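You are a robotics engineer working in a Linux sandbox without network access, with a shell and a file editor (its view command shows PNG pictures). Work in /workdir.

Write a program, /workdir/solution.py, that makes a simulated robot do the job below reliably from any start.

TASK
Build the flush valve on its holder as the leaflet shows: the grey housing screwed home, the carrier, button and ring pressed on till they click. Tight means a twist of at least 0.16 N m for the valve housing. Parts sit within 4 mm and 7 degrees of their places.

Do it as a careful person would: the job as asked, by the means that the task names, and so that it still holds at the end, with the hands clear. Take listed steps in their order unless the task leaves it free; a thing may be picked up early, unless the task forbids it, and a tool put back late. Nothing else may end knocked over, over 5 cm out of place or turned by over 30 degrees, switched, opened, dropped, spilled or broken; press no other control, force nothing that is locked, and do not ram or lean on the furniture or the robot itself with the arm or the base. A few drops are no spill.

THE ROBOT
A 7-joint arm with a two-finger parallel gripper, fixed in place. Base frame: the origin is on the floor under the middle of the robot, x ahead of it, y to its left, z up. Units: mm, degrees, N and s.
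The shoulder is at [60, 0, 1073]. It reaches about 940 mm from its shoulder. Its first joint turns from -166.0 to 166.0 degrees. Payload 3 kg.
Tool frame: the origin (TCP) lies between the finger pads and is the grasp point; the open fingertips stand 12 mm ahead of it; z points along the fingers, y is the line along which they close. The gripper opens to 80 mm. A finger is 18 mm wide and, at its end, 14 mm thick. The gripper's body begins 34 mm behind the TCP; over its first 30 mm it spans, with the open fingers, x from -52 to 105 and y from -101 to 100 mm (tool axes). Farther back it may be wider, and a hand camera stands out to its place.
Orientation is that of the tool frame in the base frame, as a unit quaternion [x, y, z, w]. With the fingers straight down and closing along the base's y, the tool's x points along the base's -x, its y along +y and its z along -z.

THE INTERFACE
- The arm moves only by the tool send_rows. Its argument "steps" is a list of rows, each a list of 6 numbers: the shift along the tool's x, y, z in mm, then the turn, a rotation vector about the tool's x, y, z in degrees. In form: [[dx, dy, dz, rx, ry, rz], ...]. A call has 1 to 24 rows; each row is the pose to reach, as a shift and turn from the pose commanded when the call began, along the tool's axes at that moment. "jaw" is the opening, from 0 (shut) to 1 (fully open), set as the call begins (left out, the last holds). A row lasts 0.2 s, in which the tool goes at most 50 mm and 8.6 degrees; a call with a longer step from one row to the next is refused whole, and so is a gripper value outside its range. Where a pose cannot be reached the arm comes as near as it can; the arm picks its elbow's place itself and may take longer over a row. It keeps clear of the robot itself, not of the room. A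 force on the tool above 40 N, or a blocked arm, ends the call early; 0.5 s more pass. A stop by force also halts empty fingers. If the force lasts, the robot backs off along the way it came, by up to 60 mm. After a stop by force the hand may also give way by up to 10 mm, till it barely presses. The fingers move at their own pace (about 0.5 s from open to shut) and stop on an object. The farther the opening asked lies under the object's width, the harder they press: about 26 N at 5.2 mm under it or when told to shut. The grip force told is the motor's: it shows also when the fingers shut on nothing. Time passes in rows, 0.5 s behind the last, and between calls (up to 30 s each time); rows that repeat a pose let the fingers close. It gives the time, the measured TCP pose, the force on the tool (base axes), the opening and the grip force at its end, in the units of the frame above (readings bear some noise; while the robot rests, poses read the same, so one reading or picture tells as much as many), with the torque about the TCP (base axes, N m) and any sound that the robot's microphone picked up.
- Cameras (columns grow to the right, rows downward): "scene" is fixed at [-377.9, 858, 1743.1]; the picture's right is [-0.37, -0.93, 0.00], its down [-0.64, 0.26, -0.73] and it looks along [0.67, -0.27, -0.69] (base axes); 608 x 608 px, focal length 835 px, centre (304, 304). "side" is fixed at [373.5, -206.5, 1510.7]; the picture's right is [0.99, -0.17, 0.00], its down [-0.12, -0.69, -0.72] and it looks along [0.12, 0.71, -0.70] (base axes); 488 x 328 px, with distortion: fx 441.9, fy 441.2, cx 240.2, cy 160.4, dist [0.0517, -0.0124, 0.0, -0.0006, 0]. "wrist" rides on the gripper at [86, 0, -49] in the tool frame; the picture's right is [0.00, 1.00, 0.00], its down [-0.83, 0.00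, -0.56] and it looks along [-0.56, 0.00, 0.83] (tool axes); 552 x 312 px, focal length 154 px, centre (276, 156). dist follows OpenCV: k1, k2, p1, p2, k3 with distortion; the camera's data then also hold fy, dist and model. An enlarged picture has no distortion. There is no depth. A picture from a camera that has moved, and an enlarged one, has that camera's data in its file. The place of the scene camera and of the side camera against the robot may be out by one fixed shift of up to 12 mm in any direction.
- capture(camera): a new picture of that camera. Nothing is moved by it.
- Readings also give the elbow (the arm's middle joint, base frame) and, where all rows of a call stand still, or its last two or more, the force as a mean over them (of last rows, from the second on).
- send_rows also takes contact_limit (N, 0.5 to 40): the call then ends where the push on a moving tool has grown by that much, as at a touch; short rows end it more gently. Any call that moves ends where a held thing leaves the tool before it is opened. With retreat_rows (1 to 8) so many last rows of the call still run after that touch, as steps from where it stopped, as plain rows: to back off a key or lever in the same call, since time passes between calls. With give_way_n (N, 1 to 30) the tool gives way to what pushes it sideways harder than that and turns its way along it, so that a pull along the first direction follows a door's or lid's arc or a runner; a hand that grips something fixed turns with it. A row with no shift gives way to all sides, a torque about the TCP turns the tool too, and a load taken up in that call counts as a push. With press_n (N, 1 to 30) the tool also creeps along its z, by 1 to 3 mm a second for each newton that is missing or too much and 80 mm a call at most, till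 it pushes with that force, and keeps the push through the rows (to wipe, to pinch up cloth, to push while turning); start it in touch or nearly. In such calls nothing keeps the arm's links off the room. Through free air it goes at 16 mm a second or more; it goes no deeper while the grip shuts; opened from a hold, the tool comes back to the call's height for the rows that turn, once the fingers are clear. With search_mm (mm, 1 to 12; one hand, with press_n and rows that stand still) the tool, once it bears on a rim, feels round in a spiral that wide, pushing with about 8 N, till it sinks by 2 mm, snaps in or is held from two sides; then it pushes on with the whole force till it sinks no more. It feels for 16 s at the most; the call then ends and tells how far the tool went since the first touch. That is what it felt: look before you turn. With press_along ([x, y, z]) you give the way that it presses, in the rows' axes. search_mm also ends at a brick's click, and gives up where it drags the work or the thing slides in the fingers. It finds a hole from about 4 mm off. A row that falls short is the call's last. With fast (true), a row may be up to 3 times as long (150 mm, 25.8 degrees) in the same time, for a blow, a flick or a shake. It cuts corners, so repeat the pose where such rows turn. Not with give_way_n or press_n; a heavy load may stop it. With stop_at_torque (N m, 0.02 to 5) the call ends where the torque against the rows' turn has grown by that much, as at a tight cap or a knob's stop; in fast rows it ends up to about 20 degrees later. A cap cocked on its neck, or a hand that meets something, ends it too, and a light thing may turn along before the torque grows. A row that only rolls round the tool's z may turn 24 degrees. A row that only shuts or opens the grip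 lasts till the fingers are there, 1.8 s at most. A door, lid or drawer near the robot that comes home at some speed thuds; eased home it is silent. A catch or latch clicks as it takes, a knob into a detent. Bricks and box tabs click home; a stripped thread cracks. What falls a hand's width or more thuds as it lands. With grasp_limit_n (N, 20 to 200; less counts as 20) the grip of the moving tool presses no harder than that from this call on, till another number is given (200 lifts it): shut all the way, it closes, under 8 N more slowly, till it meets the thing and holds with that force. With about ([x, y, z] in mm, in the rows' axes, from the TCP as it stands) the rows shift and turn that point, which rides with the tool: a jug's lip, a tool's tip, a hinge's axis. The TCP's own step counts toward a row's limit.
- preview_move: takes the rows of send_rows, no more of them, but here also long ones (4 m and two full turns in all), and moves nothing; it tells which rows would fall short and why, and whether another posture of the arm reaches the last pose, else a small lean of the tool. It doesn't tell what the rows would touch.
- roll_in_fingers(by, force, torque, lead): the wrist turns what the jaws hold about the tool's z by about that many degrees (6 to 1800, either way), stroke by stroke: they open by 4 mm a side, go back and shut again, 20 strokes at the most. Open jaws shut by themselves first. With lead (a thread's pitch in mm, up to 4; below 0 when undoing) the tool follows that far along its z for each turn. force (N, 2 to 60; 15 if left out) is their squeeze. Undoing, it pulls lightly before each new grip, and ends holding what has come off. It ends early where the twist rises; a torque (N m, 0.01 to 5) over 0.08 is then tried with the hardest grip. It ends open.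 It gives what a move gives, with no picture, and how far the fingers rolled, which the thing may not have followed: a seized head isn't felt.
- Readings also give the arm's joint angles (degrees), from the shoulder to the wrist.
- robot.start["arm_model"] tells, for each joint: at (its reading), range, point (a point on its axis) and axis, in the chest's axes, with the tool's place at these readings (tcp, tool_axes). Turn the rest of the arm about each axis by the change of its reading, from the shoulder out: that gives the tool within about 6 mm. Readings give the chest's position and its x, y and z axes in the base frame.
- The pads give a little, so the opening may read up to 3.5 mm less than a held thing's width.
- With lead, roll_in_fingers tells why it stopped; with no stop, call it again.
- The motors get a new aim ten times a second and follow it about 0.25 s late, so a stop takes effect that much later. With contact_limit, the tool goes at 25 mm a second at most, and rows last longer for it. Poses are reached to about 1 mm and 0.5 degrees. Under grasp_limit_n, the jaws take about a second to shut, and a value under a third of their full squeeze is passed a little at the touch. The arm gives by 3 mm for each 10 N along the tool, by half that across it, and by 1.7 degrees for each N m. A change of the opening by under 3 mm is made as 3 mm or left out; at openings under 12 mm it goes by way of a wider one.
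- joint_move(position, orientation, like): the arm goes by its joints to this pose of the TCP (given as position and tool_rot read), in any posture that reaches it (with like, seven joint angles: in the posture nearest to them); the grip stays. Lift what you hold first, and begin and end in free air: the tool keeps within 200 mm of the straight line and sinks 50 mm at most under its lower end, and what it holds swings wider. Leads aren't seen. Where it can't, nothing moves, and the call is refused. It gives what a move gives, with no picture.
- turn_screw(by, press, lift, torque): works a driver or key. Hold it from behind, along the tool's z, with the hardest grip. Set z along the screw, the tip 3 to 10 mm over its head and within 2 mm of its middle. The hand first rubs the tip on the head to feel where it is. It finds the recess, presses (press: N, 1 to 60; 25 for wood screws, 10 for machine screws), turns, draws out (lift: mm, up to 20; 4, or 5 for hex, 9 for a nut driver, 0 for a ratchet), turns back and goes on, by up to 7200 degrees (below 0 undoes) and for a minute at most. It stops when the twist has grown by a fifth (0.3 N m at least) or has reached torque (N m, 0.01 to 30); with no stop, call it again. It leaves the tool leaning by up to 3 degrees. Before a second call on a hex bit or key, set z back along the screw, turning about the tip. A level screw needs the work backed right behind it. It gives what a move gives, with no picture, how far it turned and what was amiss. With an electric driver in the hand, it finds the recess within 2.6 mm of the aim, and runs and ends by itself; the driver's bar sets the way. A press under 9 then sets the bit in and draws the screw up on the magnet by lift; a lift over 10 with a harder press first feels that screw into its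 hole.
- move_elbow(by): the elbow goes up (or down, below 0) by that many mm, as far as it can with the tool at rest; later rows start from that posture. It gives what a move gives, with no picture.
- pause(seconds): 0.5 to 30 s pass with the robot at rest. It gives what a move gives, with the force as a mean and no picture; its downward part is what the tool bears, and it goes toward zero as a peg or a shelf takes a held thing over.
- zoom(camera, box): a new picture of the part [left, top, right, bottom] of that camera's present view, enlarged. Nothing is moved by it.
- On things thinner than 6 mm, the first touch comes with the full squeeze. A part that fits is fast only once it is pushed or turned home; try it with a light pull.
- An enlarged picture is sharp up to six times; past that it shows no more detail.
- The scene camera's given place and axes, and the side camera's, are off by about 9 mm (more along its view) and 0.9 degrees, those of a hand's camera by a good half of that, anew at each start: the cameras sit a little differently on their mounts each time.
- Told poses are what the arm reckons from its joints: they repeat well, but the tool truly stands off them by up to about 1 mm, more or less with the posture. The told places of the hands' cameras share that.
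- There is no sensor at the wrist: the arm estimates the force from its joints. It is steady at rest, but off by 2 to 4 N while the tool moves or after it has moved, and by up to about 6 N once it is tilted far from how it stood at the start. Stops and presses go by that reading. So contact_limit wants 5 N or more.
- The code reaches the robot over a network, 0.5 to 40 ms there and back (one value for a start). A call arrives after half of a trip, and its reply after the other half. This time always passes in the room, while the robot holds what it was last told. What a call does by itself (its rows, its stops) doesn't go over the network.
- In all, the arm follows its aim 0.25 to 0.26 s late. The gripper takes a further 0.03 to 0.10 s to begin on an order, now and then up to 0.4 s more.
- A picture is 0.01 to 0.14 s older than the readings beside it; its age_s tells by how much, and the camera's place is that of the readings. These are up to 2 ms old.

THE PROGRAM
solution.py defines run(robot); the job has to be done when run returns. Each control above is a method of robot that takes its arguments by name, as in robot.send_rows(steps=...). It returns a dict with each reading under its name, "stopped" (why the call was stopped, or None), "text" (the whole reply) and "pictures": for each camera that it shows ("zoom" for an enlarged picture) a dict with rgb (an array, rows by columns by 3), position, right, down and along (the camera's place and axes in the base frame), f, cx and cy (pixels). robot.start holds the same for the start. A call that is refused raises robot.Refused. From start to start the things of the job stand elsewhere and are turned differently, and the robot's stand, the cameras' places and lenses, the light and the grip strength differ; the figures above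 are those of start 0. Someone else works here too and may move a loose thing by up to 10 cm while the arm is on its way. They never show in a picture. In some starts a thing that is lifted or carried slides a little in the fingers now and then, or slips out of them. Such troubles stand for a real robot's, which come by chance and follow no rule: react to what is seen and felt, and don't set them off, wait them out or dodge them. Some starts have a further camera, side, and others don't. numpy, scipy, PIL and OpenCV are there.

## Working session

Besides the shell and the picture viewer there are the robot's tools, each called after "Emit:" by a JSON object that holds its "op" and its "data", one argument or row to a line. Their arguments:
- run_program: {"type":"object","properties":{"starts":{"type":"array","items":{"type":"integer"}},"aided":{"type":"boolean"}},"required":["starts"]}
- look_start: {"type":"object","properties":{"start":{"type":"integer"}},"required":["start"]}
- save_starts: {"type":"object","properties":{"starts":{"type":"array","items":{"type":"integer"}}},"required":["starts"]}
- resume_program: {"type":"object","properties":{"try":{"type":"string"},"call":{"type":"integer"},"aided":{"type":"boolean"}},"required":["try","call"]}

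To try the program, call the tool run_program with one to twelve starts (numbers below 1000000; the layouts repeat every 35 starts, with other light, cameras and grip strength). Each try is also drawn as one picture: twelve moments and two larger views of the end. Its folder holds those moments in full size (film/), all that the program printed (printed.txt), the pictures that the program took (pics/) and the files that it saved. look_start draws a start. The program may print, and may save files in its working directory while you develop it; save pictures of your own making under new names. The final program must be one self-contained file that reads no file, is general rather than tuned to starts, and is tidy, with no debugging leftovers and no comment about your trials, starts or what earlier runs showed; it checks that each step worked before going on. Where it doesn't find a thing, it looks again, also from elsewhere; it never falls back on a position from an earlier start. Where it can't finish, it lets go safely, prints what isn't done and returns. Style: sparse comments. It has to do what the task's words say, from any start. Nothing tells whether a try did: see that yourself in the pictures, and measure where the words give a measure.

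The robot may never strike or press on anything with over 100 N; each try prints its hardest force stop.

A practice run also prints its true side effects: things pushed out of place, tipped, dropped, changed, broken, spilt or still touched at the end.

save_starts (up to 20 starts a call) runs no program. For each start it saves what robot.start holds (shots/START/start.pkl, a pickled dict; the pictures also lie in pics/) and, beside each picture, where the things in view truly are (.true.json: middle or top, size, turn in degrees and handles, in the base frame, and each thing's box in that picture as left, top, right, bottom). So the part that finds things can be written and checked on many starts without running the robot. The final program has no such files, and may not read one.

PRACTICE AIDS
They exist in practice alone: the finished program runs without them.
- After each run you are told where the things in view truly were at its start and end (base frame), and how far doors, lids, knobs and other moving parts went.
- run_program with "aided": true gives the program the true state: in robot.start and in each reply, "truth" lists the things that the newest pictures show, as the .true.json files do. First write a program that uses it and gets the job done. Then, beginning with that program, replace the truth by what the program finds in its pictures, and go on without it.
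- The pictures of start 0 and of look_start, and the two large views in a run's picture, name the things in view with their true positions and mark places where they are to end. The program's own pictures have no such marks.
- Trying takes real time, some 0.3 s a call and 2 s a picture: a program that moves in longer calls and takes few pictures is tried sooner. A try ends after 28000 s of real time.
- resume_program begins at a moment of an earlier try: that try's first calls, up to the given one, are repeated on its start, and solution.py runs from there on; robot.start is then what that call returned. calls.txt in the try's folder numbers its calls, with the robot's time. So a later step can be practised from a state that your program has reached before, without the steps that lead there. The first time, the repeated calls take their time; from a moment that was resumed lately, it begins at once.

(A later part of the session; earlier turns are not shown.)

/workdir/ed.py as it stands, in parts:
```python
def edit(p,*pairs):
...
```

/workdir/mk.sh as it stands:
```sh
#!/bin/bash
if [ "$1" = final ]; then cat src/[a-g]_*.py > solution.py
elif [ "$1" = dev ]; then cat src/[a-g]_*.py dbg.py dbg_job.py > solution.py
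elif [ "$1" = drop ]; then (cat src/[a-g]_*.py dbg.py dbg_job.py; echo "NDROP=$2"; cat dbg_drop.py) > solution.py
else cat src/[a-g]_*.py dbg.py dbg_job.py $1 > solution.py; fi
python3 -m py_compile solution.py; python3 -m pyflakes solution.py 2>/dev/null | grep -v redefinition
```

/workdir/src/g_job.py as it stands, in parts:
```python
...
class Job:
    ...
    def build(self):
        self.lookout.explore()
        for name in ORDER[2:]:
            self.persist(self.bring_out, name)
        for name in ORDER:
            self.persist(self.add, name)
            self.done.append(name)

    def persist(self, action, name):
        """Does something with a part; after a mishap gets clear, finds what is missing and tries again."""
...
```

```bash
cd /workdir && cat src/a_base.py src/d_arm.py
```

```text
"""Builds the flush valve on its holder, guided by the wrist camera."""
from contextlib import suppress
from functools import reduce
from itertools import islice, product
from typing import NamedTuple

import cv2
import numpy as np
from scipy.optimize import least_squares
from scipy.spatial import cKDTree
from scipy.spatial.transform import Rotation

UP = np.array([0.0, 0.0, 1.0])


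def vec(*xs):
    return np.array(xs, float)


def unit(v):
    return v / np.linalg.norm(v, axis=-1, keepdims=True)


def flat(v):
    return vec(v[0], v[1], 0.0)


def turn(rotvec_deg):
    return Rotation.from_rotvec(rotvec_deg, degrees=True).as_matrix()


def heading(deg):
    return vec(np.cos(np.radians(deg)), np.sin(np.radians(deg)), 0.0)


def leaning(yaw, tilt):
    """The direction that leans from straight up toward yaw."""
    return np.sin(np.radians(tilt)) * heading(yaw) + np.cos(np.radians(tilt)) * UP


def bearing(v):
    return float(np.degrees(np.arctan2(v[1], v[0])))


def angle(a, b):
    return float(np.degrees(np.arccos(np.clip(unit(a) @ unit(b), -1, 1))))


def swing(a, b):
    """The shortest turn that takes direction a to direction b."""
    return turn(unit(np.cross(a, b) + 1e-9) * angle(a, b))


def across(axis):
    a = unit(np.cross(axis, UP if abs(axis[2]) < 0.7 else vec(0, 1, 0)))
    return a, np.cross(axis, a)


def hand(yaw, tilt=0.0):
    """Tool axes with the camera toward yaw; with tilt the fingers point that way and the camera rises."""
    s, c = np.sin(np.radians(tilt)), np.cos(np.radians(tilt))
    z, x = s * heading(yaw) - c * UP, c * heading(yaw) + s * UP
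    return np.column_stack([x, np.cross(z, x), z])


# ---------------------------------------------------------------- the arm

# Balls that cover the arm: how far back along the link, how far out to its side (forearm only), radius.
FOREARM = [(384, 0, 62), (320, 0, 58), (260, 0, 58), (200, 35, 52), (140, 70, 42), (80, 85, 40), (0, 80, 54), (0, 0, 56)]
WRIST = [(135, 48), (165, 50), (200, 58), (245, 52)]
TALLEST = 165.0


class Chain:
    """The arm's kinematics, for many postures at once."""

    def __init__(self, start):
        model = start['arm_model']
        chest, axes = vec(*start['chest position']), np.array(start['chest axes'], float).T
        self.at, (self.low, self.high) = vec(*model['at']), np.array(model['range'], float).T
        self.points = chest + np.array(model['point']) @ axes.T
        self.axes = unit(np.array(model['axis']) @ axes.T)
        self.tcp = chest + axes @ vec(*model['tcp'])
        self.tool = Rotation.from_quat(start['tool_rot']).as_matrix()
        self.cross = [np.cross(np.eye(3), a) for a in self.axes]
        self.shoulder = self.points[0]

    def forward(self, q):
        """Tool place and axes, and each joint's point and axis."""
        d = np.radians(q - self.at)[..., None, None]
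        rot, shift = np.tile(np.eye(3), (len(q), 1, 1)), np.zeros((len(q), 3))
        points, axes = [], []
        for i, k in enumerate(self.cross):
            points.append(rot @ self.points[i] + shift)
            axes.append(rot @ self.axes[i])
            rot = rot @ (np.eye(3) + np.sin(d[:, i]) * k + (1 - np.cos(d[:, i])) * (k @ k))
            shift = points[-1] - rot @ self.points[i]
        return rot @ self.tcp + shift, rot @ self.tool, np.stack(points, 1), np.stack(axes, 1)

    def margin(self, q):
        return np.minimum(q - self.low, self.high - q).min(-1)

    def solve(self, tcp, tool, q, rounds=40, ease=30.0):
        """Postures near q for the poses, with the elbow up and the joints off their ends; and which of them reach."""
        q = np.array(np.broadcast_to(q, (len(tcp), 7)), float)
        for k in range(rounds + 1):
            p, rot, points, axes = self.forward(q)
            miss = np.hstack([(tcp - p) / 300, Rotation.from_matrix(tool @ rot.transpose(0, 2, 1)).as_rotvec()])
            size = np.linalg.norm(miss, axis=1, keepdims=True)
            if k == rounds:
                return q, size[:, 0] < 0.004
            jac = np.concatenate([np.cross(axes, p[:, None] - points) / 300, axes], 2)
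            inverse = jac @ np.linalg.inv(jac.transpose(0, 2, 1) @ jac + (0.05 * size[..., None] ** 2 + 1e-4) * np.eye(6))
            away = np.maximum(self.low + ease - q, 0) - np.maximum(q - self.high + ease, 0)
            away[:, 2:4] = q[:, 2:3] * (-0.4, 0)
            away = np.radians(away) * 0.5 * (k < rounds - 3)
            step = away + (inverse @ (miss - (away[:, None] @ jac)[:, 0])[..., None])[..., 0]
            step *= np.minimum(1, 0.4 / np.maximum(np.abs(step).max(1, keepdims=True), 1e-9))
            q = np.clip(q + np.degrees(step), self.low + 1, self.high - 1)

    def balls(self, q):
        """Centres and radii of balls that cover the elbow, forearm and wrist."""
        tcp, tool, points, axes = self.forward(q)
        balls = [(points[:, 3] + out * axes[:, 3], 62) for out in (-55, 55)]
        balls += [(points[:, 4] - back * axes[:, 4] + out * axes[:, 5], radius) for back, out, radius in FOREARM]
        balls += [(tcp - back * tool[..., 2], radius) for back, radius in WRIST]
        return np.stack([centre for centre, _ in balls], 1), vec(*[radius for _, radius in balls])

    def seeds(self, tcp):
        toward = bearing(tcp - self.shoulder)
        return np.array([[toward - 0.8 * q3, 30, q3, 95, q5, 60, q7]
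                         for q3 in (0, -35, 35) for q5 in (0, -85, 85) for q7 in (-160, -45, 70)], float)


def hand_boxes(opening, load=None):
    """Middles and half sizes of boxes in the tool frame: four for the fingers, then palm, camera, wrist and load."""
    gap, boxes = opening / 2, []
    for s in (-1, 1):
        boxes += [((-9.5, s * gap, -10), (9.5, s * (gap + 15), 8)), ((-11, s * (gap + 3), -36), (11, s * (gap + 27), -8))]
    boxes += [((-27, -103, -110), (27, 103, -34)), ((-54, -20, -105), (110, 20, -34)), ((-34, -92, -155), (34, 0, -100))]
    if load is not None:
        boxes.append((load.skin.min(0), load.skin.max(0)))
    boxes = np.array(boxes, float)
    return boxes.mean(1), np.abs(boxes[:, 1] - boxes[:, 0]) / 2


def box_gap(points, boxes):
    out = np.maximum(np.abs(points[:, None] - boxes[0]) - boxes[1], 0)
    return np.sqrt((out * out).sum(-1).min())


class Room:
    """What stands on the table, and how clear of it the arm is. Below the height unexplored anything may stand."""

    def __init__(self, chain):
        self.chain = chain
        self.table = chain.shoulder[2] - 333
        self.fixed, self.loose, self.built = [], {}, {}
        self.unexplored = TALLEST

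    def bodies(self, *without):
        return [body for body in (*self.loose.values(), *self.built.values()) if body.name not in without]

    def cloud(self, *without):
        return np.vstack([np.zeros((1, 3)), *self.fixed, *[body.skin for body in self.bodies(*without)]])

    def hand_gaps(self, tcp, tool, boxes, cloud):
        middles, halves = boxes
        gaps = tcp[:, 2:] + tool[:, 2] @ middles.T - np.abs(tool[:, 2]) @ halves.T - self.table - self.unexplored
        gaps[:, :4] += 20 * (self.unexplored == 0)
        gaps = gaps.min(1)
        tree = cKDTree(cloud)
        for i, near in enumerate(tree.query_ball_point(tcp - 50 * tool[..., 2], 200)):
            if near:
                gaps[i] = min(gaps[i], box_gap((cloud[near] - tcp[i]) @ tool[i], boxes))
        return gaps

    def arm_gaps(self, q, cloud):
        centres, radii = self.chain.balls(q)
        gaps = np.minimum(cKDTree(cloud).query(centres)[0], centres[..., 2] - self.table - self.unexplored)
        return (gaps - radii).min(1) - 6

    def gaps(self, q, boxes, cloud):
        return np.minimum(self.hand_gaps(*self.chain.forward(q)[:2], boxes, cloud), self.arm_gaps(q, cloud))

    def choose(self, options, boxes, cloud, now):
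        """Of options (cost, poses to pass in turn, ...) the best that is reachable and clear.

        Gives it with the posture for its first pose, or None."""
        if not options:
            return None
        chain = self.chain
        tcp, tool = (np.array([[pose[k] for pose in option[1]] for option in options]) for k in (0, 1))
        gap = self.hand_gaps(tcp.reshape(-1, 3), tool.reshape(-1, 3, 3), boxes, cloud).reshape(len(options), -1).min(1)
        hope = np.minimum(gap, 20) - [option[0] for option in options]
        order = [i for i in np.argsort(-hope) if gap[i] > 5]
        best, best_merit = None, -np.inf
        while order and hope[order[0]] - 3 > best_merit:
            batch, order = order[:16], order[16:]
            q = np.vstack([chain.seeds(tcp[i, -1]) for i in batch])
            index = np.repeat(batch, len(q) // len(batch))
            strain = np.zeros(len(q))
            for k in reversed(range(tcp.shape[1])):
                q, reached = chain.solve(tcp[index, k], tool[index, k], q)
                clear = self.arm_gaps(q, cloud)
                short = np.column_stack([25 - chain.margin(q), 20 - clear, (25 - q[:, 5]) / 2, (50 - q[:, 3]) / 2])
                strain = np.maximum(strain, np.maximum(short, 0).sum(1) + 0.12 * np.abs(q[:, 2]))
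                strain[~reached | (clear < 4) | (chain.margin(q) < 3) | (q[:, 3] < 30)] = np.inf
            merit = hope[index] - strain - 0.02 * np.abs(q - now).max(1)
            if merit.max() > best_merit:
                best, best_merit = (options[index[merit.argmax()]], q[merit.argmax()]), merit.max()
        return best
```

```bash
cd /workdir && cat t24.py dbg.py dbg_job.py dbg_drop.py ed.py
```

```text
from t11 import *
from multiprocessing import Pool
def views_ok(room,chain,name,point,q):
    extent=SHAPES[name].extent; yaws=[]
    for _ in range(3):
        options=[]
        for yaw,lift,(tilt,ahead) in product(range(0,360,20),range(0,241,40),LOOKS):
            apart=min([angle(heading(yaw),heading(o)) for o in yaws]+[90])
            tcp=point+lift*UP-hand(yaw,tilt)@vec(ahead,0,60+extent)
            if apart>35: options.append(((90-apart)/3+lift/8+(tilt-ahead)/10,[(tcp,hand(yaw,tilt))],yaw))
        c=room.choose(options,hand_boxes(80),room.cloud(),q)
        if c is None: break
        yaws.append(c[0][2])
    return len(yaws)
LOOKS=((0,10),(0,-50),(25,0))
def one(n):
    s,chain,room0=setup(n); rng=np.random.default_rng(n)
    class R: start=dict(s,stopped=None); Refused=Exception
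    job=Job(R); room=job.room; room.__dict__.update({k:v for k,v in room0.__dict__.items() if k!='chain'})
    out=[]; board=cKDTree(room.fixed[0][room.fixed[0][:,2]<790][:,:2])
    for name in ORDER:
        b0=room.loose[name]
        for k in range(8):
            d=rng.uniform(55,100)*heading(45*k+rng.uniform(0,45)); b=b0.shifted(d); r=np.linalg.norm(flat(b.middle-chain.shoulder))
            if board.query(b.skin[:,:2])[0].min()<5: continue
            if r<780: out.append((n,name,r,True,3)); continue
            room.loose[name]=b; room.unexplored=0.
            g=job.best_grasp(name,room.cloud(*room.loose)) is not None
            del room.loose[name]; room.unexplored=2*b.shape.extent
            out.append((n,name,r,g,views_ok(room,chain,name,b.middle,job.arm.q) if g else -1))
        room.loose[name]=b0
    return out
if __name__=='__main__':
    res=sum(Pool(2).map(one,range(20)),[])
    print(len(res),'ungraspable',sum(not r[3] for r in res),sorted((round(r[2]),r[1]) for r in res if not r[3]))
    print('blind',[(r[0],r[1],round(r[2]),r[4]) for r in res if r[3] and r[4]<2]); print('two',sum(r[4]==2 for r in res))


import pickle, time, traceback, sys
np.set_printoptions(precision=2,suppress=True,linewidth=200)
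SAVE=[]; LOG=open('log.txt','w'); T0=time.time(); STATE={}
def log(*a): print(f"[{STATE.get('t',0):.0f}s {time.time()-T0:.0f}r #{STATE.get('n',0)}]",*a,file=LOG,flush=True)
def keep(tag,v,**kw):
    SAVE.append(dict(tag=tag,rgb=v.rgb,f=v.f,cx=v.centre[0]+.5,cy=v.centre[1]+.5,tcp=v.tcp,axes=v.axes,width=v.width,mount=v.mount.copy(),**kw)); return v
def dump(): pickle.dump(SAVE,open('views.pkl','wb'))
class Spy:
    def __init__(s,r): s.r=r; s.start=r.start; s.Refused=r.Refused
    def __getattr__(s,k):
        f=getattr(s.r,k)
        def g(**kw):
            try: r=f(**kw)
            except Exception as e: log('REFUSED',k,str(e)[:200]); raise
            STATE['n']=STATE.get('n',0)+1; STATE['t']=r.get('t',STATE.get('t',0))
            if 'truth' in r: STATE['truth']=r['truth']
            if 'position' in r and k not in('zoom','capture'):
                STATE['r']=r
                ex={a:b for a,b in r.items() if a.startswith('out of reach') or a=='heard'}
                if r.get('stopped') or ex: log('   !',k,r['position'],r['joint angles'],(r.get('stopped') or '')[:130],str(ex)[:200])
            return r
        return g
_cu=Arm.close_up
def close_up(self,body,margin,low=0.0,high=None): return keep(body.name+':'+sys._getframe(1).f_code.co_name,_cu(self,body,margin,low,high),foot=body.foot,axis=body.axis,q=self.q,n=STATE.get('n'))
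Arm.close_up=close_up
_pa=Arm.panorama
def panorama(self): return keep('pano',_pa(self))
Arm.panorama=panorama


NAMES={'valve seal':'seal','overflow pipe':'pipe','large float':'blue','small float':'green','valve housing':'housing','button carrier':'carrier','half flush button':'button','full flush ring':'ring'}
import builtins
def print(*a,**k):
    if 'file' in k: return builtins.print(*a,**k)
    log('PRINT',*a); builtins.print(*a)
def wrap(cls,name,show):
    f=getattr(cls,name)
    def g(self,*a,**k):
        r=f(self,*a,**k); log(name,*show(self,r,*a,**k)); return r
    setattr(cls,name,g)
_fit=fit
def fit(*a,**k):
    r=_fit(*a,**k); STATE['share']=round(r[1],2); return r
_slide=slide
def slide(*a,**k):
    r=_slide(*a,**k); STATE['share']=round(r[1],2); return r
wrap(Lookout,'explore',lambda s,r:('mount',s.arm.mount,'base',s.room.built['base'].foot,{n:b.middle[:2].round().tolist() for n,b in s.room.loose.items()}))
wrap(Lookout,'search_table',lambda s,r,*a:(s.missing(),{n:(b.middle.round().tolist(),b.axis.round(1).tolist()) for n,b in s.room.loose.items() if abs(b.axis[2])<.999 or b.axis[2]<0}))
wrap(Lookout,'locate',lambda s,r,n,p:(n,p,r,STATE.get('pose')))
_ap=any_pose
def any_pose(*a):
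    r=_ap(*a); STATE['pose']=(len(a[0]),round(float(r[0]),2),r[1].middle,r[1].axis); return r
_shut=Arm.shut
def shut(self,*a,**k):
    f=self.force; _shut(self,*a,**k)
    if np.abs(np.r_[f,self.force]).max()>8: log('shut force',f,self.force)
Arm.shut=shut
wrap(Job,'sight',lambda s,r,b,reach:(b.name,r.middle,'moved',r.middle-b.middle,STATE['share']))
wrap(Job,'grasp',lambda s,r,n:(n,'direct',r,'w',s.arm.width,'ff',s.arm.squeeze,'tilt %.0f'%angle(s.arm.axes[:,2],-UP),s.arm.q))
wrap(Job,'check_load',lambda s,r:(s.arm.load.name,s.arm.load.foot,s.arm.load.axis*57.3,STATE['share'],'w',s.arm.width))
wrap(Job,'aim',lambda s,r,n:(n,r-s.level(0),STATE['share']))
wrap(Job,'inspect',lambda s,r,n,*a:(n,r,STATE['share'],s.room.built[n].foot-s.level(0) if r is not None else ''))
wrap(Job,'press',lambda s,r,*a:(a,round(r,2),s.arm.clicks))
wrap(Job,'housing_height',lambda s,r:(round(r,2),STATE['share']))
wrap(Job,'set_down',lambda s,r:(s.arm.tcp,))
_lower=Job.lower; _nudge=Arm.nudge; TRACE=[]
def nudge(self,shift):
    r=_nudge(self,shift); TRACE.append('%.1f:%.0f'%(self.held.foot[2] if self.load else self.tcp[2]-12,self.force[2])); return r
Arm.nudge=nudge
def lower(self,*a,**k):
    TRACE.clear(); p=self.arm.tcp
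    try: return _lower(self,*a,**k)
    finally: log('lower',' '.join(TRACE),'drift',(self.arm.tcp-p)[:2],'F',self.arm.force)
Job.lower=lower
_run=run
def run(robot):
    try: _run(Spy(robot))
    except Exception: log(traceback.format_exc()); builtins.print(traceback.format_exc()[-600:])
    dump()
_build=Job.build
def build(self):
    try: _build(self)
    except Exception: log(traceback.format_exc()); raise
Job.build=build

import zlib
_follow=Arm.follow; DROP={}
def follow(self,poses,**o):
    if 'rng' not in DROP:
        rng=DROP['rng']=np.random.default_rng(zlib.crc32(self.robot.start['pictures']['wrist']['rgb'].tobytes()))
        DROP['todo']={str(n):rng.uniform(70,330) for n in rng.choice(ORDER,NDROP,replace=False)}; log('drops planned',DROP['todo'])
    if self.load is not None and self.load.name in DROP['todo'] and not o:
        n=self.load.name; p=self.tcp
        for i,(q,_) in enumerate(poses):
            DROP['todo'][n]-=np.linalg.norm(q-p); p=q
            if DROP['todo'][n]<0:
                del DROP['todo'][n]
                if i: _follow(self,poses[:i])
                log('INDUCED DROP',n,self.tcp); builtins.print('induced drop',n)
                rows=[[*self.axes.T@(q-self.tcp),*Rotation.from_matrix(self.axes.T@r).as_rotvec(degrees=True)] for q,r in poses[i:i+2]]
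                self.robot.send_rows(steps=[[float(x) for x in r] for r in rows],jaw=min(1.0,(self.width+12)/80))
                self.send([[0]*6]*4,jaw=0.0)
                raise Mishap('induced drop did not show')
    return _follow(self,poses,**o)
Arm.follow=follow
def edit(p,*pairs):
    s=open(p).read()
    for a,b in pairs:
        if isinstance(a,tuple):
            i=s.index(a[0]); j=s.index(a[1],i); s=s[:i]+b+s[j:]
        else:
            assert a in s,a
            s=s.replace(a,b)
    open(p,'w').write(s)
```

```bash
cd /workdir && cat src/b_vision.py src/c_parts.py
```

```text
# ---------------------------------------------------------------- shapes

def hoops(pairs, spacing):
    """Points round the z axis on circles given as (radius, height)."""
    points = []
    for radius, height in pairs:
        phi = np.linspace(0, 2 * np.pi, max(4, int(2 * np.pi * radius / spacing)), endpoint=False)
        points.append(np.column_stack([radius * np.cos(phi), radius * np.sin(phi), np.full(len(phi), height)]))
    return np.vstack(points)


class Shape:
    """A turned part: its section in (radius, height), the rims and walls that show as edges, its paint,
    and the further rims that show from the side or from below."""

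    def __init__(self, section, rims, walls, colour, paint, under=()):
        section = np.array(section, float)
        self.radius, self.height = section.max(axis=0)
        self.extent = np.hypot(self.radius, self.height / 2)
        self.rims, self.walls, self.colour, self.under = rims, walls, colour, under
        self.paint = hoops(paint, 12)
        sides = zip(section, np.roll(section, -1, 0))
        self.skin = hoops(np.vstack([np.linspace(a, b, int(np.linalg.norm(b - a) / 12) + 1, endpoint=False)
                                     for a, b in sides]), 10)
        grid = np.zeros((int(self.height * 10) + 20, int(self.radius * 10) + 20), np.uint8)
        cv2.fillPoly(grid, [np.round(section * 10 + (0, 10)).astype(np.int32)], 1)
        self.solid = cv2.erode(grid, np.ones((5, 5), np.uint8)) > 0


class Body:
    """A shape with the place of its foot and the direction of its axis."""

    def __init__(self, name, foot, axis=UP):
        self.name, self.shape = name, SHAPES[name]
        self.foot, self.axis = np.array(foot, float), unit(np.array(axis, float))

    def at(self, height):
        return self.foot + height * self.axis

    @property
    def middle(self):
        return self.at(self.shape.height / 2)

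    @property
    def top(self):
        return self.at(self.shape.height)

    @property
    def skin(self):
        return self.placed(self.shape.skin)

    @property
    def flipped(self):
        return Body(self.name, self.top, -self.axis)

    def placed(self, points):
        return self.foot + points @ np.array([*across(self.axis), self.axis])

    def shifted(self, by):
        return Body(self.name, self.foot + by, self.axis)

    def turned(self, axis, pivot):
        """The body with that axis, turned about its point at the height pivot."""
        return Body(self.name, self.at(pivot) - pivot * axis, axis)

    def moved(self, origin, axes):
        return Body(self.name, origin + axes @ self.foot, axes @ self.axis)

    def seen_from(self, origin, axes):
        return Body(self.name, axes.T @ (self.foot - origin), axes.T @ self.axis)

    def circle(self, radius, height, n):
        a, b = across(self.axis)
        phi = np.linspace(0, 2 * np.pi, n, endpoint=False)[:, None]
        out = np.cos(phi) * a + np.sin(phi) * b
        return self.at(height) + radius * out, np.cross(self.axis, out)

    def edges(self, eye):
        """Points on the rims and on the walls' outlines, with the edges' directions."""
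        points, ways = [], []
        for radius, height in [*self.shape.rims, *(self.shape.under if (eye - self.top) @ self.axis < 0 else ())]:
            p, w = self.circle(radius, height, int(np.clip(4 * radius, 24, 72)))
            points.append(p)
            ways.append(w)
        d = eye - self.foot
        d -= (d @ self.axis) * self.axis
        for radius, low, high in self.shape.walls:
            c = radius / max(np.linalg.norm(d), 1e-6)
            if c < 0.8:
                heights = np.linspace(low, high, int(np.clip((high - low) / 2, 3, 24)))[:, None]
                for side in (-1, 1):
                    out = c * unit(d) + side * np.sqrt(1 - c * c) * np.cross(self.axis, unit(d))
                    points.append(self.foot + heights * self.axis + radius * out)
                    ways.append(np.tile(self.axis, (len(heights), 1)))
        return np.vstack(points), np.vstack(ways)

    def contains(self, points):
        d = points - self.foot
        height = d @ self.axis
        radius = np.sqrt(np.maximum((d * d).sum(-1) - height ** 2, 0))
        rows, cols = self.shape.solid.shape
        return self.shape.solid[np.clip(height * 10 + 10.5, 0, rows - 1).astype(int),
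                                np.clip(radius * 10 + 0.5, 0, cols - 1).astype(int)]

    def hides(self, points, eye):
        rays = unit(eye - points)
        span = self.shape.extent
        ahead = ((self.middle - points) * rays).sum(1)
        near = np.linalg.norm(points + ahead[:, None] * rays - self.middle, axis=1) < span
        hidden = np.zeros(len(points), bool)
        if near.any():
            t = np.maximum(ahead[near, None] + np.arange(-span, span, 0.7), 0.3)
            hidden[near] = self.contains(points[near, None] + t[..., None] * rays[near, None]).any(1)
        return hidden


# ---------------------------------------------------------------- pictures

EYE = vec(86, 0, -49)
EYE_AXES = np.column_stack([vec(0, 1, 0), unit(vec(-0.8268, 0, -0.5625)), unit(vec(-0.5625, 0, 0.8268))])


def lookup(image, uv):
    shape = uv.shape[:-1]
    uv = uv.reshape(-1, 2).astype(np.float32)
    uv = np.vstack([uv, np.zeros((-len(uv) % 512, 2), np.float32)]).reshape(-1, 512, 2)
    out = cv2.remap(image, uv, None, cv2.INTER_LINEAR, borderMode=cv2.BORDER_REPLICATE)
    return out.reshape(-1, *image.shape[2:])[:int(np.prod(shape))].reshape(*shape, *image.shape[2:])


def edge_tensor(image):
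    tensor = np.zeros_like(image)
    for channel in range(3):
        gx, gy = (cv2.Sobel(image[..., channel], -1, i, 1 - i, scale=1 / 8) for i in (1, 0))
        for k, (a, b) in enumerate(((gx, gx), (gx, gy), (gy, gy))):
            tensor[..., k] += a * b
    return tensor


class View:
    """A picture of the wrist camera. mount holds the camera's shift and turn on the hand, shared by all views."""

    def __init__(self, picture, tcp, axes, width, mount):
        self.rgb = picture['rgb']
        self.f, self.centre = picture['f'], vec(picture['cx'], picture['cy']) - 0.5
        self.tcp, self.axes, self.width, self.mount = tcp, axes, width, mount
        self.size = vec(self.rgb.shape[1], self.rgb.shape[0])
        self.log = cv2.GaussianBlur(np.log(self.rgb.astype(np.float32) + 12), (0, 0), 0.8)

    @property
    def eye(self):
        return self.tcp + self.axes @ (EYE + self.mount[:3])

    def coarse(self, by):
        """The same view, smaller by that factor."""
        rgb = cv2.resize(self.rgb, None, fx=1 / by, fy=1 / by, interpolation=cv2.INTER_AREA)
        cx, cy = (self.centre + 0.5) / by
        return View({'rgb': rgb, 'f': self.f / by, 'cx': cx, 'cy': cy}, self.tcp, self.axes, self.width, self.mount)

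    def project(self, points, mount=None):
        mount = self.mount if mount is None else mount
        d = ((points - self.tcp) @ self.axes - EYE - mount[:3]) @ (EYE_AXES @ turn(mount[3:]))
        return self.centre + self.f * d[..., :2] / np.maximum(d[..., 2:], 1.0)

    def on_plane(self, uv, height):
        d = np.concatenate([(uv - self.centre) / self.f, np.ones_like(uv[..., :1])], -1)
        d = d @ (self.axes @ EYE_AXES @ turn(self.mount[3:])).T
        return self.eye + d * (height - self.eye[2]) / np.minimum(d[..., 2:], -1e-3)

    def behind_hand(self, points):
        eye = EYE + self.mount[:3]
        rays = (points - self.tcp) @ self.axes - eye
        rays = np.where(np.abs(rays) < 1e-6, 1e-6, rays)
        gap = self.width / 2
        boxes = [((-25, -105, -100), (25, 105, -33))]
        for s in (-1, 1):
            boxes += [((-10.5, s * (gap - 0.5), -10), (10.5, s * (gap + 16), 13.5)),
                      ((-12, s * (gap + 3), -36), (12, s * (gap + 28), -7))]
        hidden = np.zeros(rays.shape[:-1], bool)
        for corners in boxes:
            a, b = (vec(*corners[0]) - eye) / rays, (vec(*corners[1]) - eye) / rays
            enter, leave = np.minimum(a, b).max(-1), np.maximum(a, b).min(-1)
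            hidden |= (enter < leave) & (leave > 0) & (enter < 1.0)
        return hidden

    def shows(self, points, bodies=()):
        uv = self.project(points)
        shown = ((uv > 3) & (uv < self.size - 4)).all(-1) & ~self.behind_hand(points)
        for body in bodies:
            shown &= ~body.hides(points, self.eye)
        return shown

    def outline(self, body, others=()):
        """The body's visible edge points, their pixels, normals in the picture and pixels per mm."""
        points, ways = body.edges(self.eye)
        shown = self.shows(points, [body, *others])
        points, ways = points[shown], ways[shown]
        uv = self.project(points)
        along = unit(self.project(points + 0.1 * ways) - uv + 1e-9)
        depth = (points - self.eye) @ self.axes @ EYE_AXES[:, 2]
        return points, uv, along[:, ::-1] * (1, -1), self.f / np.maximum(depth, 1.0)

    def edge_offsets(self, uv, normals, reach):
        """Distance along each normal to the likeliest edge within reach (pixels), and its strength."""
        steps = np.arange(-np.ceil(reach) - 1, np.ceil(reach) + 1.1, 0.5)
        along = normals[:, ::-1] * (1, -1)
        line = uv[:, None] + steps[None, :, None] * normals[:, None]
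        colour = sum(lookup(self.log, line + k * along[:, None]) for k in (-1.5, 0, 1.5)) / 3
        slope = np.linalg.norm(colour[:, 2:] - colour[:, :-2], axis=-1)
        before, here, after, steps = slope[:, :-2], slope[:, 1:-1], slope[:, 2:], steps[2:-2]
        merit = np.where((here >= before) & (here > after), np.sqrt(here), 0) * np.exp(-(steps / reach) ** 2)
        k = (np.arange(len(uv)), merit.argmax(1))
        shift = 0.25 * (after[k] - before[k]) / np.maximum(2 * here[k] - before[k] - after[k], 1e-6)
        return steps[k[1]] + np.clip(shift, -0.25, 0.25), np.where(merit[k] > 0, here[k], 0)

    def edge_merit(self, uv, normals):
        if not hasattr(self, 'tensor'):
            self.tensor = cv2.GaussianBlur(edge_tensor(self.log), (0, 0), 1.2)
        j = lookup(self.tensor, uv)
        nx, ny = normals[..., 0], normals[..., 1]
        square = j[..., 0] * nx * nx + 2 * j[..., 1] * nx * ny + j[..., 2] * ny * ny
        total = j[..., 0] + j[..., 2]
        return (2 * square - total) / (total + 6e-4)


def merits(view, body, shifts, others=()):
    """How well the body's outline meets edges at each of the shifts."""
    points, uv, normals, scale = view.outline(body, others)
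    if len(points) < 12:
        return np.zeros(len(shifts))
    pick = np.linspace(0, len(points) - 1, min(len(points), 160)).astype(int)
    return view.edge_merit(view.project(points[pick] + shifts[:, None]), normals[pick]).mean(1)


def lattice(reach, step, plane=((1, 0, 0), (0, 1, 0))):
    """Shifts in a plane, by one reach or one for each way."""
    u, v = (np.arange(-r, r + 0.01, step) for r in np.broadcast_to(reach, 2))
    return (u[:, None, None] * plane[0] + v[None, :, None] * plane[1]).reshape(-1, 3)


def search(view, body, reach, others=(), step=0.7, **options):
    """Slides the body to where its outline meets most edges; gives the body and that merit."""
    shifts = lattice(reach, step, **options)
    merit = merits(view, body, shifts, others)
    return body.shifted(shifts[merit.argmax()] * merit.any()), float(merit.max())


def adjust(sights, place, spread, mount_spread=None, reaches=(2.0, 1.3, 0.8, 0.6)):
    """Least squares on edges. place(x) gives the bodies; sights are (view, index of body, bodies that hide it).

    Gives x and the share of outline points that lie on an edge."""
    spread = np.array(list(spread) + list(() if mount_spread is None else mount_spread), float)
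    n = len(spread) - (0 if mount_spread is None else 6)
    mount = sights[0][0].mount
    x = np.zeros(len(spread))
    x[n:] = mount[:len(spread) - n]
    share = 0.0
    for reach in reaches:
        bodies, data = place(x[:n]), []
        for view, index, others in sights:
            points, uv, normals, scale = view.outline(bodies[index], others)
            if len(points):
                offset, strength = view.edge_offsets(uv, normals, max(1.5, reach * np.median(scale)))
                weight = strength / (strength + 0.04)
                data.append((view, index, points, uv + offset[:, None] * normals, normals, scale, weight))
        if not data:
            return x[:n], 0.0

        def misses(y):
            now, out = place(y[:n]), []
            for view, index, points, found, normals, scale, _ in data:
                old, new = bodies[index], now[index]
                d = points - old.foot
                w = np.cross(old.axis, new.axis)
                uv = view.project(new.foot + d + np.cross(w, d), y[n:] if len(y) > n else None)
                out.append(((uv - found) * normals).sum(1) / scale)
            return np.concatenate(out)

        weight = np.concatenate([d[6] for d in data])
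        grain = np.maximum(0.25, 0.7 / np.concatenate([d[5] for d in data]))
        for _ in range(4):
            miss = misses(x)
            slopes = np.column_stack([(misses(x + 0.01 * e) - miss) / 0.01 for e in np.eye(len(x))])
            w = weight / (1 + (miss / np.maximum(grain, reach / 3)) ** 2) / (2 * grain) ** 2
            x = x - np.linalg.solve(slopes.T @ (w[:, None] * slopes) + np.diag(spread ** -2),
                                    slopes.T @ (w * miss) + x / spread ** 2)
        mount[:len(x) - n] = x[n:]
        share = float(np.mean((np.abs(misses(x)) < 2 * grain) & (weight > 0.33)))
    return x[:n], share


def fit(views, body, others=(), shift=(20, 20, 0.01), lean=0.001, axes=np.eye(3), pivot=0.0, **options):
    """Refines one body; shift (mm along axes) and lean (degrees, about the height pivot) say how free it is."""
    a, b = across(body.axis)

    def place(x):
        return [body.turned(turn(x[3] * a + x[4] * b) @ body.axis, pivot).shifted(axes @ x[:3])]

    x, share = adjust([(view, 0, others) for view in views], place, [*shift, lean, lean], **options)
    return place(x)[0], share


# ---------------------------------------------------------------- the parts

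SHAPES = {
    'base': Shape([(0, 0), (36, 0), (36, 8), (26, 8), (26, 22.5), (24.5, 24), (16, 24), (16, 13), (4.2, 13), (4.2, 64),
                   (1.8, 70), (0, 70)],
                  [(36, 8), (16, 24), (24.5, 24), (1.8, 70)], [(4.2, 20, 63)], 'white', [(31, 8), (21, 24)]),
    'seal': Shape([(4.5, 1.5), (6, 0), (23, 0), (23, 8), (6, 8), (4.5, 6.5)],
                  [(22.9, 0.4), (22.9, 7.6), (4.5, 6.5)], [], 'red', [(10, 8), (19, 8)], [(4.5, 1.5)]),
    'pipe': Shape([(0, 0), (21, 0), (21, 4), (13, 4), (13, 148), (12, 150), (10.8, 150), (10.8, 30), (0, 30)],
                  [(20.9, 3.6), (10.8, 150)], [(13, 10, 145)], 'white',
                  [(16, 4), (19, 4), (11.5, 150)] + [(9, h) for h in range(20, 140, 20)],
                  [(21, 0.2), (13, 149)]),
    'blue': Shape([(13.6, 2), (15.6, 0), (23.5, 0), (23.5, 40), (15.6, 40), (13.6, 38)],
                  [(23.5, 0.5), (23.4, 39.5), (13.6, 38)], [(23.5, 2, 38)], 'blue', [(20, 3), (20, 20), (19, 39)],
                  [(13.6, 2)]),
    'housing': Shape([(26, 0), (29, 0), (29, 100), (14, 100), (14, 95), (26, 95)],
                     [(29, 0), (29, 100)], [(29, 2, 98)], 'grey', [(27, 8), (26, 62), (26, 78), (26, 94)]),
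    'green': Shape([(13.6, 2), (15.6, 0), (21, 0), (21, 26), (15.6, 26), (13.6, 24)],
                   [(21, 0.5), (20.9, 25.5), (13.6, 24)], [(21, 2, 24)], 'green', [(18, 3), (18, 14), (18, 25)],
                   [(13.6, 2)]),
    'carrier': Shape([(13.2, 2), (15, 0), (17, 0), (17, 18), (26, 18), (26, 23), (5, 23), (5, 32), (3.5, 33.6), (0, 33.6),
                      (0, 18), (13.2, 18)],
                     [(26, 18.6), (26, 22.8), (3.5, 33.6)], [], 'dark', [(12, 23), (23, 22)], [(17, 0.2), (13.2, 2)]),
    'button': Shape([(5.2, 1.6), (6.8, 0), (11.5, 0), (11.5, 15), (10, 16.6), (4, 17.4), (0, 17.4), (0, 11), (5.2, 11)],
                    [(4, 17.4), (10, 16.6), (11.5, 10), (11.4, 0.1)], [(11.5, 1, 14.5)], 'green', [(1, 17.2), (2.5, 17.2)],
                    [(6.8, 0), (5.2, 1.6)]),
    'ring': Shape([(12, 2), (14, 0), (25, 0), (25, 13), (12.8, 13), (12, 12.2)],
                  [(17.9, 13.1), (20.4, 13.1), (12.8, 13), (24.6, 12.9)], [], 'blue', [(18.9, 13), (19.4, 13)],
                  [(24.6, 0.1), (14, 0), (12, 2)]),
}

LABELS = {'base': 'valve base', 'seal': 'seal', 'pipe': 'overflow pipe', 'blue': 'large float', 'housing': 'housing',
          'green': 'small float', 'carrier': 'carrier', 'button': 'button', 'ring': 'ring'}
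EITHER_WAY_UP = ('seal', 'blue', 'green')
CHROME = ('button', 'ring')
LYING = {'pipe': 93, 'housing': 90}
```

```bash
cd /workdir && cat src/c_survey.py; ls
```

```text
# ---------------------------------------------------------------- finding things

# Width, depth and height of the leaflet's board and of the holder's block.
LEAFLET = (420, 190, 265)
BLOCK = (140, 110, 18)


def ramp(x, low, high):
    return np.clip((x - low) / (high - low), 0, 1)


def packed(shares):
    return (shares * 255 + 0.5).astype(np.uint8)


def busy(view):
    """How far the picture has edges of all directions round each pixel, as the bare table and its rim have not."""
    tensor = edge_tensor(view.log)
    slope = np.sqrt(tensor[..., :1] + tensor[..., 2:]) + 1e-6
    tensor *= ramp(slope, 0.015, 0.04) / slope ** 2
    xx, xy, yy = cv2.GaussianBlur(tensor, (0, 0), 5, dst=tensor).transpose(2, 0, 1)
    return ramp((xx + yy) / 2 - np.hypot((xx - yy) / 2, xy), 0.03, 0.2)


def colours(view, table_colour):
    """For each colour, how much each pixel has it, from 0 to 255; judged against the table's colour."""
    maps = {'busy': packed(busy(view))}
    light = view.log.mean(2) - float(table_colour.mean())
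    a, b = (view.log[..., k] - view.log[..., 1] - float(table_colour[k] - table_colour[1]) for k in (0, 2))
    table = 1 - ramp(np.hypot(a, b), 0.06, 0.12)
    small = cv2.resize(np.dstack([light * table, table]), None, fx=0.125, fy=0.125, interpolation=cv2.INTER_AREA)
    around = cv2.GaussianBlur(small, (0, 0), 6)
    light -= cv2.resize(around[..., 0] / (around[..., 1] + 0.003), light.shape[::-1])
    plain = ramp(b - a, 0.04, 0.14) * (1 - ramp(b - a, 0.5, 0.7)) * ramp(a + b, -0.4, -0.2)
    return {**maps, 'table': packed(table), 'red': packed(ramp(a, 0.35, 0.55)), 'green': packed(ramp(-a - b, 0.35, 0.6)),
            'blue': packed(ramp(b - a, 0.4, 0.6)), 'dark': packed(plain * ramp(-light, -0.1, 0.15)),
            'grey': packed(plain * ramp(b - a, 0.12, 0.26)), 'white': packed(plain * ramp(light, -0.25, 0.05))}


def sign_of(name):
    """What gives the part away, whichever side is up."""
    return 'busy' if name in CHROME else SHAPES[name].colour


def grid(centre, reach, step, height):
    x, y = np.meshgrid(*[np.arange(c - reach, c + reach + 1, step) for c in centre[:2]])
    return np.stack([x, y, np.full_like(x, height)], -1)


def peaks(score, places, apart, count):
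    """Indices of the best scores whose places lie apart."""
    chosen = []
    for i in np.argsort(-score)[:3000]:
        if len(chosen) < count and all(np.linalg.norm(places[i] - places[k]) > apart for k in chosen):
            chosen.append(i)
    return chosen


def rectangle(length, width, step):
    x, y = np.meshgrid(np.linspace(-0.5, 0.5, int(length / step) + 2), np.linspace(-0.5, 0.5, int(width / step) + 2))
    return x.ravel() * length, y.ravel() * width


def leaflet_points(edge, yaw, along, up):
    """Points of the leaflet's board, whose lower edge has its middle at edge and which leans back toward yaw."""
    back, slope = heading(yaw), unit(vec(*LEAFLET[1:]))
    return edge + along[:, None] * np.cross(UP, back) + up[:, None] * (slope[0] * back + slope[1] * UP)


class Survey:
    """Wide pictures of the table, and what they show."""

    def __init__(self, views, table, table_colour):
        self.views, self.table = views, table
        self.colours = [colours(view, table_colour) for view in views]
        self.open = []
        for view in views:
            u, v = np.meshgrid(np.arange(0, view.size[0], 8), np.arange(0, view.size[1], 8))
            covered = view.behind_hand(view.on_plane(np.dstack([u, v]), table)).astype(np.uint8)
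            self.open.append(255 * (1 - cv2.resize(covered, view.rgb.shape[1::-1])))

    def cover(self, points):
        """Takes the pixels of a known thing out of the search."""
        for view, mask in zip(self.views, self.open):
            hull = cv2.convexHull(np.clip(view.project(points), -9999, 9999).astype(np.int32))
            cv2.polylines(cv2.fillConvexPoly(mask, hull, 0), [hull], True, 0, 8)

    def sample(self, k, colour, points):
        """The colour's amount at the points in view k, and how far each is seen there."""
        view = self.views[k]
        uv = view.project(points)
        seen = lookup(self.open[k], uv) / 255 * ((uv > 0) & (uv < view.size - 1)).all(-1)
        return lookup(self.colours[k][colour], uv) / 255 * seen, seen

    def amount(self, colour, points, views=None):
        """The colour's mean amount over each set of points."""
        if len(points) > 8000:
            return np.concatenate([self.amount(colour, half, views) for half in np.array_split(points, 2)])
        pairs = [self.sample(k, colour, points) for k in views or range(len(self.views))]
        return sum(a.sum(-1) for a, _ in pairs) / (sum(s.sum(-1) for _, s in pairs) + 0.2 * points.shape[-2])

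    def table_outline(self, centre):
        points = grid(centre, 900, 10, self.table)
        mask = (self.amount('table', points[..., None, :]) > 0.4).astype(np.uint8)
        mask = cv2.morphologyEx(mask, cv2.MORPH_OPEN, np.ones((5, 5), np.uint8))
        labels = cv2.connectedComponents(mask)[1]
        largest = np.bincount(labels[mask > 0]).argmax()
        return cv2.convexHull(points[labels == largest][:, :2].astype(np.float32))[:, 0]

    def leaflet(self, centre, facing):
        """The middle of the leaflet's lower edge and the way it leans, with a score."""
        width, height = LEAFLET[0], np.hypot(*LEAFLET[1:])
        along, up = np.linspace(-0.46, 0.46, 8) * width, np.linspace(0.04, 0.7, 4) * height

        def score(edges, yaw, rim):
            sides = np.repeat([-1, 1], len(up))
            inner = np.r_[along, sides * (width / 2 - rim)], np.r_[np.full(len(along), rim), up, up]
            outer = np.r_[along, sides * (width / 2 + rim)], np.r_[np.full(len(along), -rim), up, up]
            inner, outer = (edges[:, None] + leaflet_points(0, yaw, *p) for p in (inner, outer))
            return self.amount('white', inner) - self.amount('white', outer) + self.amount('table', outer[:, :8]) / 2

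        edge, yaw, best = centre, facing, 0.0
        for reach, step, swing, rim in ((500, 25, np.arange(-70, 71, 7), 20), (30, 5, np.arange(-9, 10, 1.5), 6)):
            edges = grid(edge, reach, step, self.table).reshape(-1, 3)
            scores = np.array([score(edges, yaw + s, rim) for s in swing])
            i, k = np.unravel_index(scores.argmax(), scores.shape)
            edge, yaw, best = edges[k], yaw + swing[i], scores.max()
        return edge, yaw, best

    def block_yaw(self, base):
        """The way the holder's long side runs."""
        t = np.linspace(-0.45, 0.45, 12)[:, None]

        def merit(yaw):
            a, b = heading(yaw) * BLOCK[0], heading(yaw + 90) * BLOCK[1]
            points = base.foot + np.vstack([s * u / 2 + t * w for u, w in ((a, b), (b, a)) for s in (-1, 1)])
            ways = np.repeat(unit(np.array([b, a])), 2 * len(t), 0)
            total = 0
            for view in self.views:
                uv = view.project(points)
                total += view.edge_merit(uv, unit(view.project(points + ways) - uv)[:, ::-1] * (1, -1)).mean()
            return total

        return max(np.arange(0, 180, 1.5), key=merit)

    def contrast(self, k, model, spots):
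        """For the model moved to each spot: how far it has its colour in view k, and its surroundings do not."""
        shape = model.shape
        ray = unit(spots + model.middle - self.views[k].eye)
        side = unit(np.cross(model.axis, ray) + 1e-6)
        fore = np.cross(ray, side)
        half = shape.height / 2 * np.abs(fore @ model.axis)[:, None]
        end = half + shape.radius * np.abs(ray @ model.axis)[:, None] + 7
        beside = [s * (shape.radius + 7) * side + t * half * fore for s in (-1, 1) for t in (-0.7, 0, 0.7)]
        beside = (spots + model.middle)[:, None] + np.stack(beside + [end * fore, -end * fore], 1)
        inside = self.sample(k, shape.colour, spots[:, None] + model.placed(shape.paint))[0].mean(1)
        return inside * (1 - self.amount(shape.colour, beside, [k])) ** 2

    def find(self, name, places, axes=(UP,)):
        """The part's likeliest poses with their scores, best first; its middle is over one of the places."""
        shape, found = SHAPES[name], []
        for k in range(len(self.views)):
            poses, scores = [np.zeros((0, 6))], [np.zeros(0)]
            for axis in axes:
                lift = shape.height / 2 if abs(axis[2]) > 0.5 else shape.radius
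                model = Body(name, UP * lift - axis * shape.height / 2, axis)
                probes = model.placed(shape.paint[::max(len(shape.paint) // 7, 1)])
                spots = places[self.amount(shape.colour, places[:, None] + probes, [k]) > 0.14]
                if len(spots):
                    scores.append(self.contrast(k, model, spots))
                    poses.append(np.hstack([spots + model.foot, spots + model.top]))
            poses, scores = np.vstack(poses), np.concatenate(scores)
            for i in peaks(scores, poses, 25, 10):
                if scores[i] > 0.12:
                    found.append(self.judge(Body(name, poses[i, :3], poses[i, 3:] - poses[i, :3]), k))
        return sorted(found, key=lambda pair: -pair[0])

    def clues(self, name, places, outline, lost_at):
        """Points where the part's middle may be if it lies any way, likeliest first."""
        shape, lying = SHAPES[name], [heading(h) for h in range(0, 360, 15)]
        found = self.find(name, places) + (self.find(name, places, lying) if name in LYING else [])
        found = [body.middle for score, body in sorted(found, key=lambda pair: -pair[0]) if score > 0.3]
        centre, lift = (places.min(0) + places.max(0)) / 2, min(shape.radius, shape.height) * 0.7
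        points = grid(centre, np.ptp(places, axis=0).max() / 2, 4, self.table + lift)
        amount = 0
        for k, view in enumerate(self.views):
            behind = view.on_plane(view.project(points), self.table).reshape(-1, 3)
            on_table = (inset(outline, behind) > 18).reshape(points.shape[:2])
            amount = np.maximum(amount, self.sample(k, sign_of(name), points)[0] * on_table)
        amount *= cKDTree(places[:, :2]).query(points[..., :2], distance_upper_bound=5)[0] < 5
        amount = cv2.GaussianBlur(amount, (0, 0), shape.extent / 7)
        tops = (amount == cv2.dilate(amount, np.ones((5, 5)))) & (amount > 0.1)
        merit = amount[tops] / (1 + np.linalg.norm((points[tops] - lost_at)[:, :2], axis=1) / 400)
        return found[:2] + [points[tops][i] for i in peaks(merit, points[tops], 30, 8)]

    def judge(self, body, k):
        """Settles the body on the edges of view k, and scores it by edges and colour in all views that show it."""
        body = slide([self.views[k]], search(self.views[k], body, 7, step=1.4)[0])[0]
        scores = []
        for i, view in enumerate(self.views):
            here, merit = search(view, body, 3)
            amount, seen = self.sample(i, body.shape.colour, here.placed(body.shape.paint))
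            if seen.mean() > 0.7 or i == k:
                scores.append(max(merit, 0) * np.sqrt(amount.mean()))
        return (max(scores) + np.mean(scores)) / 2, body


def right_way_round(view, housing):
    """The housing, with its foot at the end that has the windows."""
    toward = view.eye - housing.middle
    toward = unit(toward - (toward @ housing.axis) * housing.axis)
    phi = np.linspace(-0.9, 0.9, 60)[:, None]
    wall = housing.shape.radius * (np.cos(phi) * toward + np.sin(phi) * np.cross(housing.axis, toward))
    lower, upper = (np.mean([np.abs(np.diff(lookup(view.log, view.project(housing.at(h) + wall)), axis=0)).sum()
                             for h in heights]) for heights in (range(22, 42, 3), range(60, 80, 3)))
    return housing if lower > upper else housing.flipped


def slide(views, body, others=(), rise=0.01):
    """Refines a body that rests on the table: its place, and its heading if it lies."""
    lying = abs(body.axis[2]) < 0.97

    def place(x):
        return [body.turned(turn(UP * x[3]) @ body.axis, body.shape.height / 2).shifted(x[:3])]

    x, share = adjust([(view, 0, others) for view in views], place, [10, 10, rise, 10 if lying else 0.01],
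                      reaches=(4, 2.5, 1.3, 0.7) if lying else (2, 1.2, 0.7))
    return place(x)[0], share


def directions(spacing):
    """Directions all round, about spacing degrees apart."""
    return [leaning(yaw, tilt) for tilt in np.linspace(0, 180, 2 * round(90 / spacing) + 1)
            for yaw in np.linspace(0, 360, int(360 / spacing * np.sin(np.radians(tilt))) + 1, endpoint=False)]


def meeting(views, points):
    """The place nearest to the lines of sight, each from a view to its point."""
    rays = [unit(point - view.eye) for view, point in zip(views, points)]
    planes = [np.eye(3) - np.outer(ray, ray) + 1e-4 * np.eye(3) for ray in rays]
    return np.linalg.solve(sum(planes), sum(plane @ point for plane, point in zip(planes, points)))


def any_pose(views, name, point, others, table, table_colour):
    """The pose of a part that lies any way with its middle near the point, from several close views; and a score.

    It tries poses that rest on the table, and poses anywhere that the views agree on."""
    shape, resting, free = SHAPES[name], [], []
    grain, half = shape.extent / (32 if name in CHROME else 22), shape.height / 2
    small = [view.coarse(max(grain * view.f / np.linalg.norm(point - view.eye), 1)) for view in views]
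    shifts = lattice(13 + shape.extent / 3, 1.3 * grain)
    for axis in directions(13):
        if axis[2] > -0.1 or name not in EITHER_WAY_UP:
            body = Body(name, point - half * axis, axis)
            if point[2] < table + 80:
                body = body.shifted((table - body.skin[:, 2].min()) * UP)
            merit = np.array([merits(view, body, shifts, others) for view in small])
            resting.append((merit.mean(0).max(), body.shifted(shifts[merit.mean(0).argmax()])))
            seen = body.middle + shifts[merit.argmax(1)]
            middle = meeting(views, seen)
            stray = np.mean([np.linalg.norm(np.cross(middle - p, unit(middle - view.eye))) for view, p in zip(views, seen)])
            free.append((merit.max(1).mean() - 0.02 * stray / grain, body.shifted(middle - body.middle)))
    marks, poses = [colours(view, table_colour)[shape.colour] for view in views], []
    for _, body in [pair for guesses in (resting, free) for pair in sorted(guesses, key=lambda pair: -pair[0])[:6]]:
        body = fit(small, body, others, (9, 9, 9), 12, pivot=half, reaches=(3 * grain, 2 * grain, grain))[0]
        body, share = fit(views, body, others, (3, 3, 3), 4, pivot=half)
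        if abs(body.axis[2]) > 0.97:
            plumb, plumb_share = fit(views, body.turned(np.sign(body.axis[2]) * UP, half), others, (3, 3, 3))
            if plumb_share > share - 0.06:
                body, share = plumb, plumb_share
        if name == 'housing':
            body = right_way_round(views[0], body)
        paint = body.placed(shape.paint)
        shown = [lookup(mark, view.project(paint))[view.shows(paint, [body] * (name in CHROME) + others)]
                 for mark, view in zip(marks, views)]
        bare, whole = (sum(len(view.outline(body, hiding)[0]) for view in views) for hiding in (others, ()))
        painted = np.mean(np.r_[0.7, np.concatenate(shown) / 255])
        score = share ** 2 * (3 + painted) / 4 if name in CHROME else share * np.sqrt(painted)
        score *= np.sqrt(min(1.3 * bare / (whole + 1), 1))
        sunk = body.skin[:, 2].min() < table - 3 or any(other.contains(body.skin).mean() > 0.1 for other in others)
        poses.append((score * (not sunk), body))
    return max(poses, key=lambda pair: pair[0])


def inset(outline, points):
    """How far the points lie inside a convex outline."""
    sides = np.roll(outline, -1, 0) - outline
    inward = unit(sides[:, ::-1] * (-1, 1))
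    inward *= np.sign(((outline.mean(0) - outline) * inward).sum(1))[:, None]
    return reduce(np.minimum, (points[:, :2] @ way - corner @ way for corner, way in zip(outline, inward)))
__pycache__
dbg.py
dbg_drop.py
dbg_job.py
dev.py
ed.py
exp1.py
exp10.py
exp11.py
exp12.py
exp2.py
exp20.py
exp21.py
exp3.py
exp4.py
exp5.py
exp6.py
exp7.py
exp8.py
exp9.py
exp_common.py
final_v1.py
lib0.py
mk.sh
mont.py
pics
runs
shots
showv.py
solution.py
src
src_020
src_029
start0
t1.py
t10.py
t11.py
t12.py
t13.py
t14.py
t15.py
t16.py
t17.py
t18.py
t19.py
t2.py
t20.py
t21.py
t22.py
t23.py
t24.py
t3.py
t4.py
t5.py
t6.py
t7.py
t8.py
t9.py
t_cal0.py
t_geo.py
truth20.pkl
v
```

```bash
cd /workdir && python3 - <<'E'
from ed import edit
edit('src/g_job.py',("""        for name in ORDER[2:]:
            self.persist(self.bring_out, name)
""","""        for name in ORDER[2:]:
            with suppress(DeadEnd):     # it gets another chance in its turn
                self.persist(self.bring_out, name)
"""))
E
./mk.sh dev; cat t11.py | head -30; sed -i 's/^LOOKS=.*/LOOKS=((0,10),(0,-50),(25,0),(50,0))/' t24.py; time timeout 550 python3 t24.py
```

```text
from dev import *
def setup(n):
    s=pickle.load(open(f'shots/{n}/start.pkl','rb')); chain=Chain(s); room=Room(chain); r=pickle.load(open(f'v/room{n}.pkl','rb'))
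    room.fixed=r['fixed']; room.loose=true_parts(n); room.unexplored=0.; room.table=740.; room.loose['housing'].foot[2]=769
    room.built['base']=Body('base',vec(*r['base'][:2],758)); return s,chain,room
if __name__=='__main__':
  s,chain,room=setup(7); b=room.loose['ring']; az=bearing(b.middle-chain.shoulder)
  print(chain.low,chain.high)
  for tilt in (30,37,45,52,60,70):
    for sgn in (1,-1):
      best=None
      for r in np.arange(820,960,3):
        foot=flat(chain.shoulder)+r*heading(az)+740*UP; t=tilt*sgn; R=hand(az+(180 if sgn<0 else 0),t)
        pad=vec(-np.clip(t/5,-9,9),0,12); tcp=foot+UP*(3+(9-abs(pad[0]))*np.sin(np.radians(tilt)))-R@pad
        q=chain.seeds(tcp); q,ok=chain.solve(np.tile(tcp,(len(q),1)),np.tile(R,(len(q),1,1)),q,rounds=80)
        g=room.arm_gaps(q,np.zeros((1,3))); good=ok&(g>0)
        if good.any():
            i=np.argmax(np.where(good,q[:,3],-1)); 
            if q[i,3]>=30: r30=r
            best=(r,q[i].round(),round(g[i]),round(room.hand_gaps(tcp[None],R[None],hand_boxes(74),np.zeros((1,3)))[0]))
      print(tilt,sgn,r30,best)
1237 ungraspable 15 [(780, 'seal'), (790, 'button'), (790, 'button'), (900, 'seal'), (903, 'blue'), (905, 'blue'), (909, 'blue'), (909, 'button'), (920, 'ring'), (924, 'ring'), (928, 'ring'), (930, 'pipe'), (938, 'seal'), (945, 'seal'), (947, 'ring')]
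blind []
two 3
real	2m59.228s
user	5m43.820s
sys	0m0.464s
```

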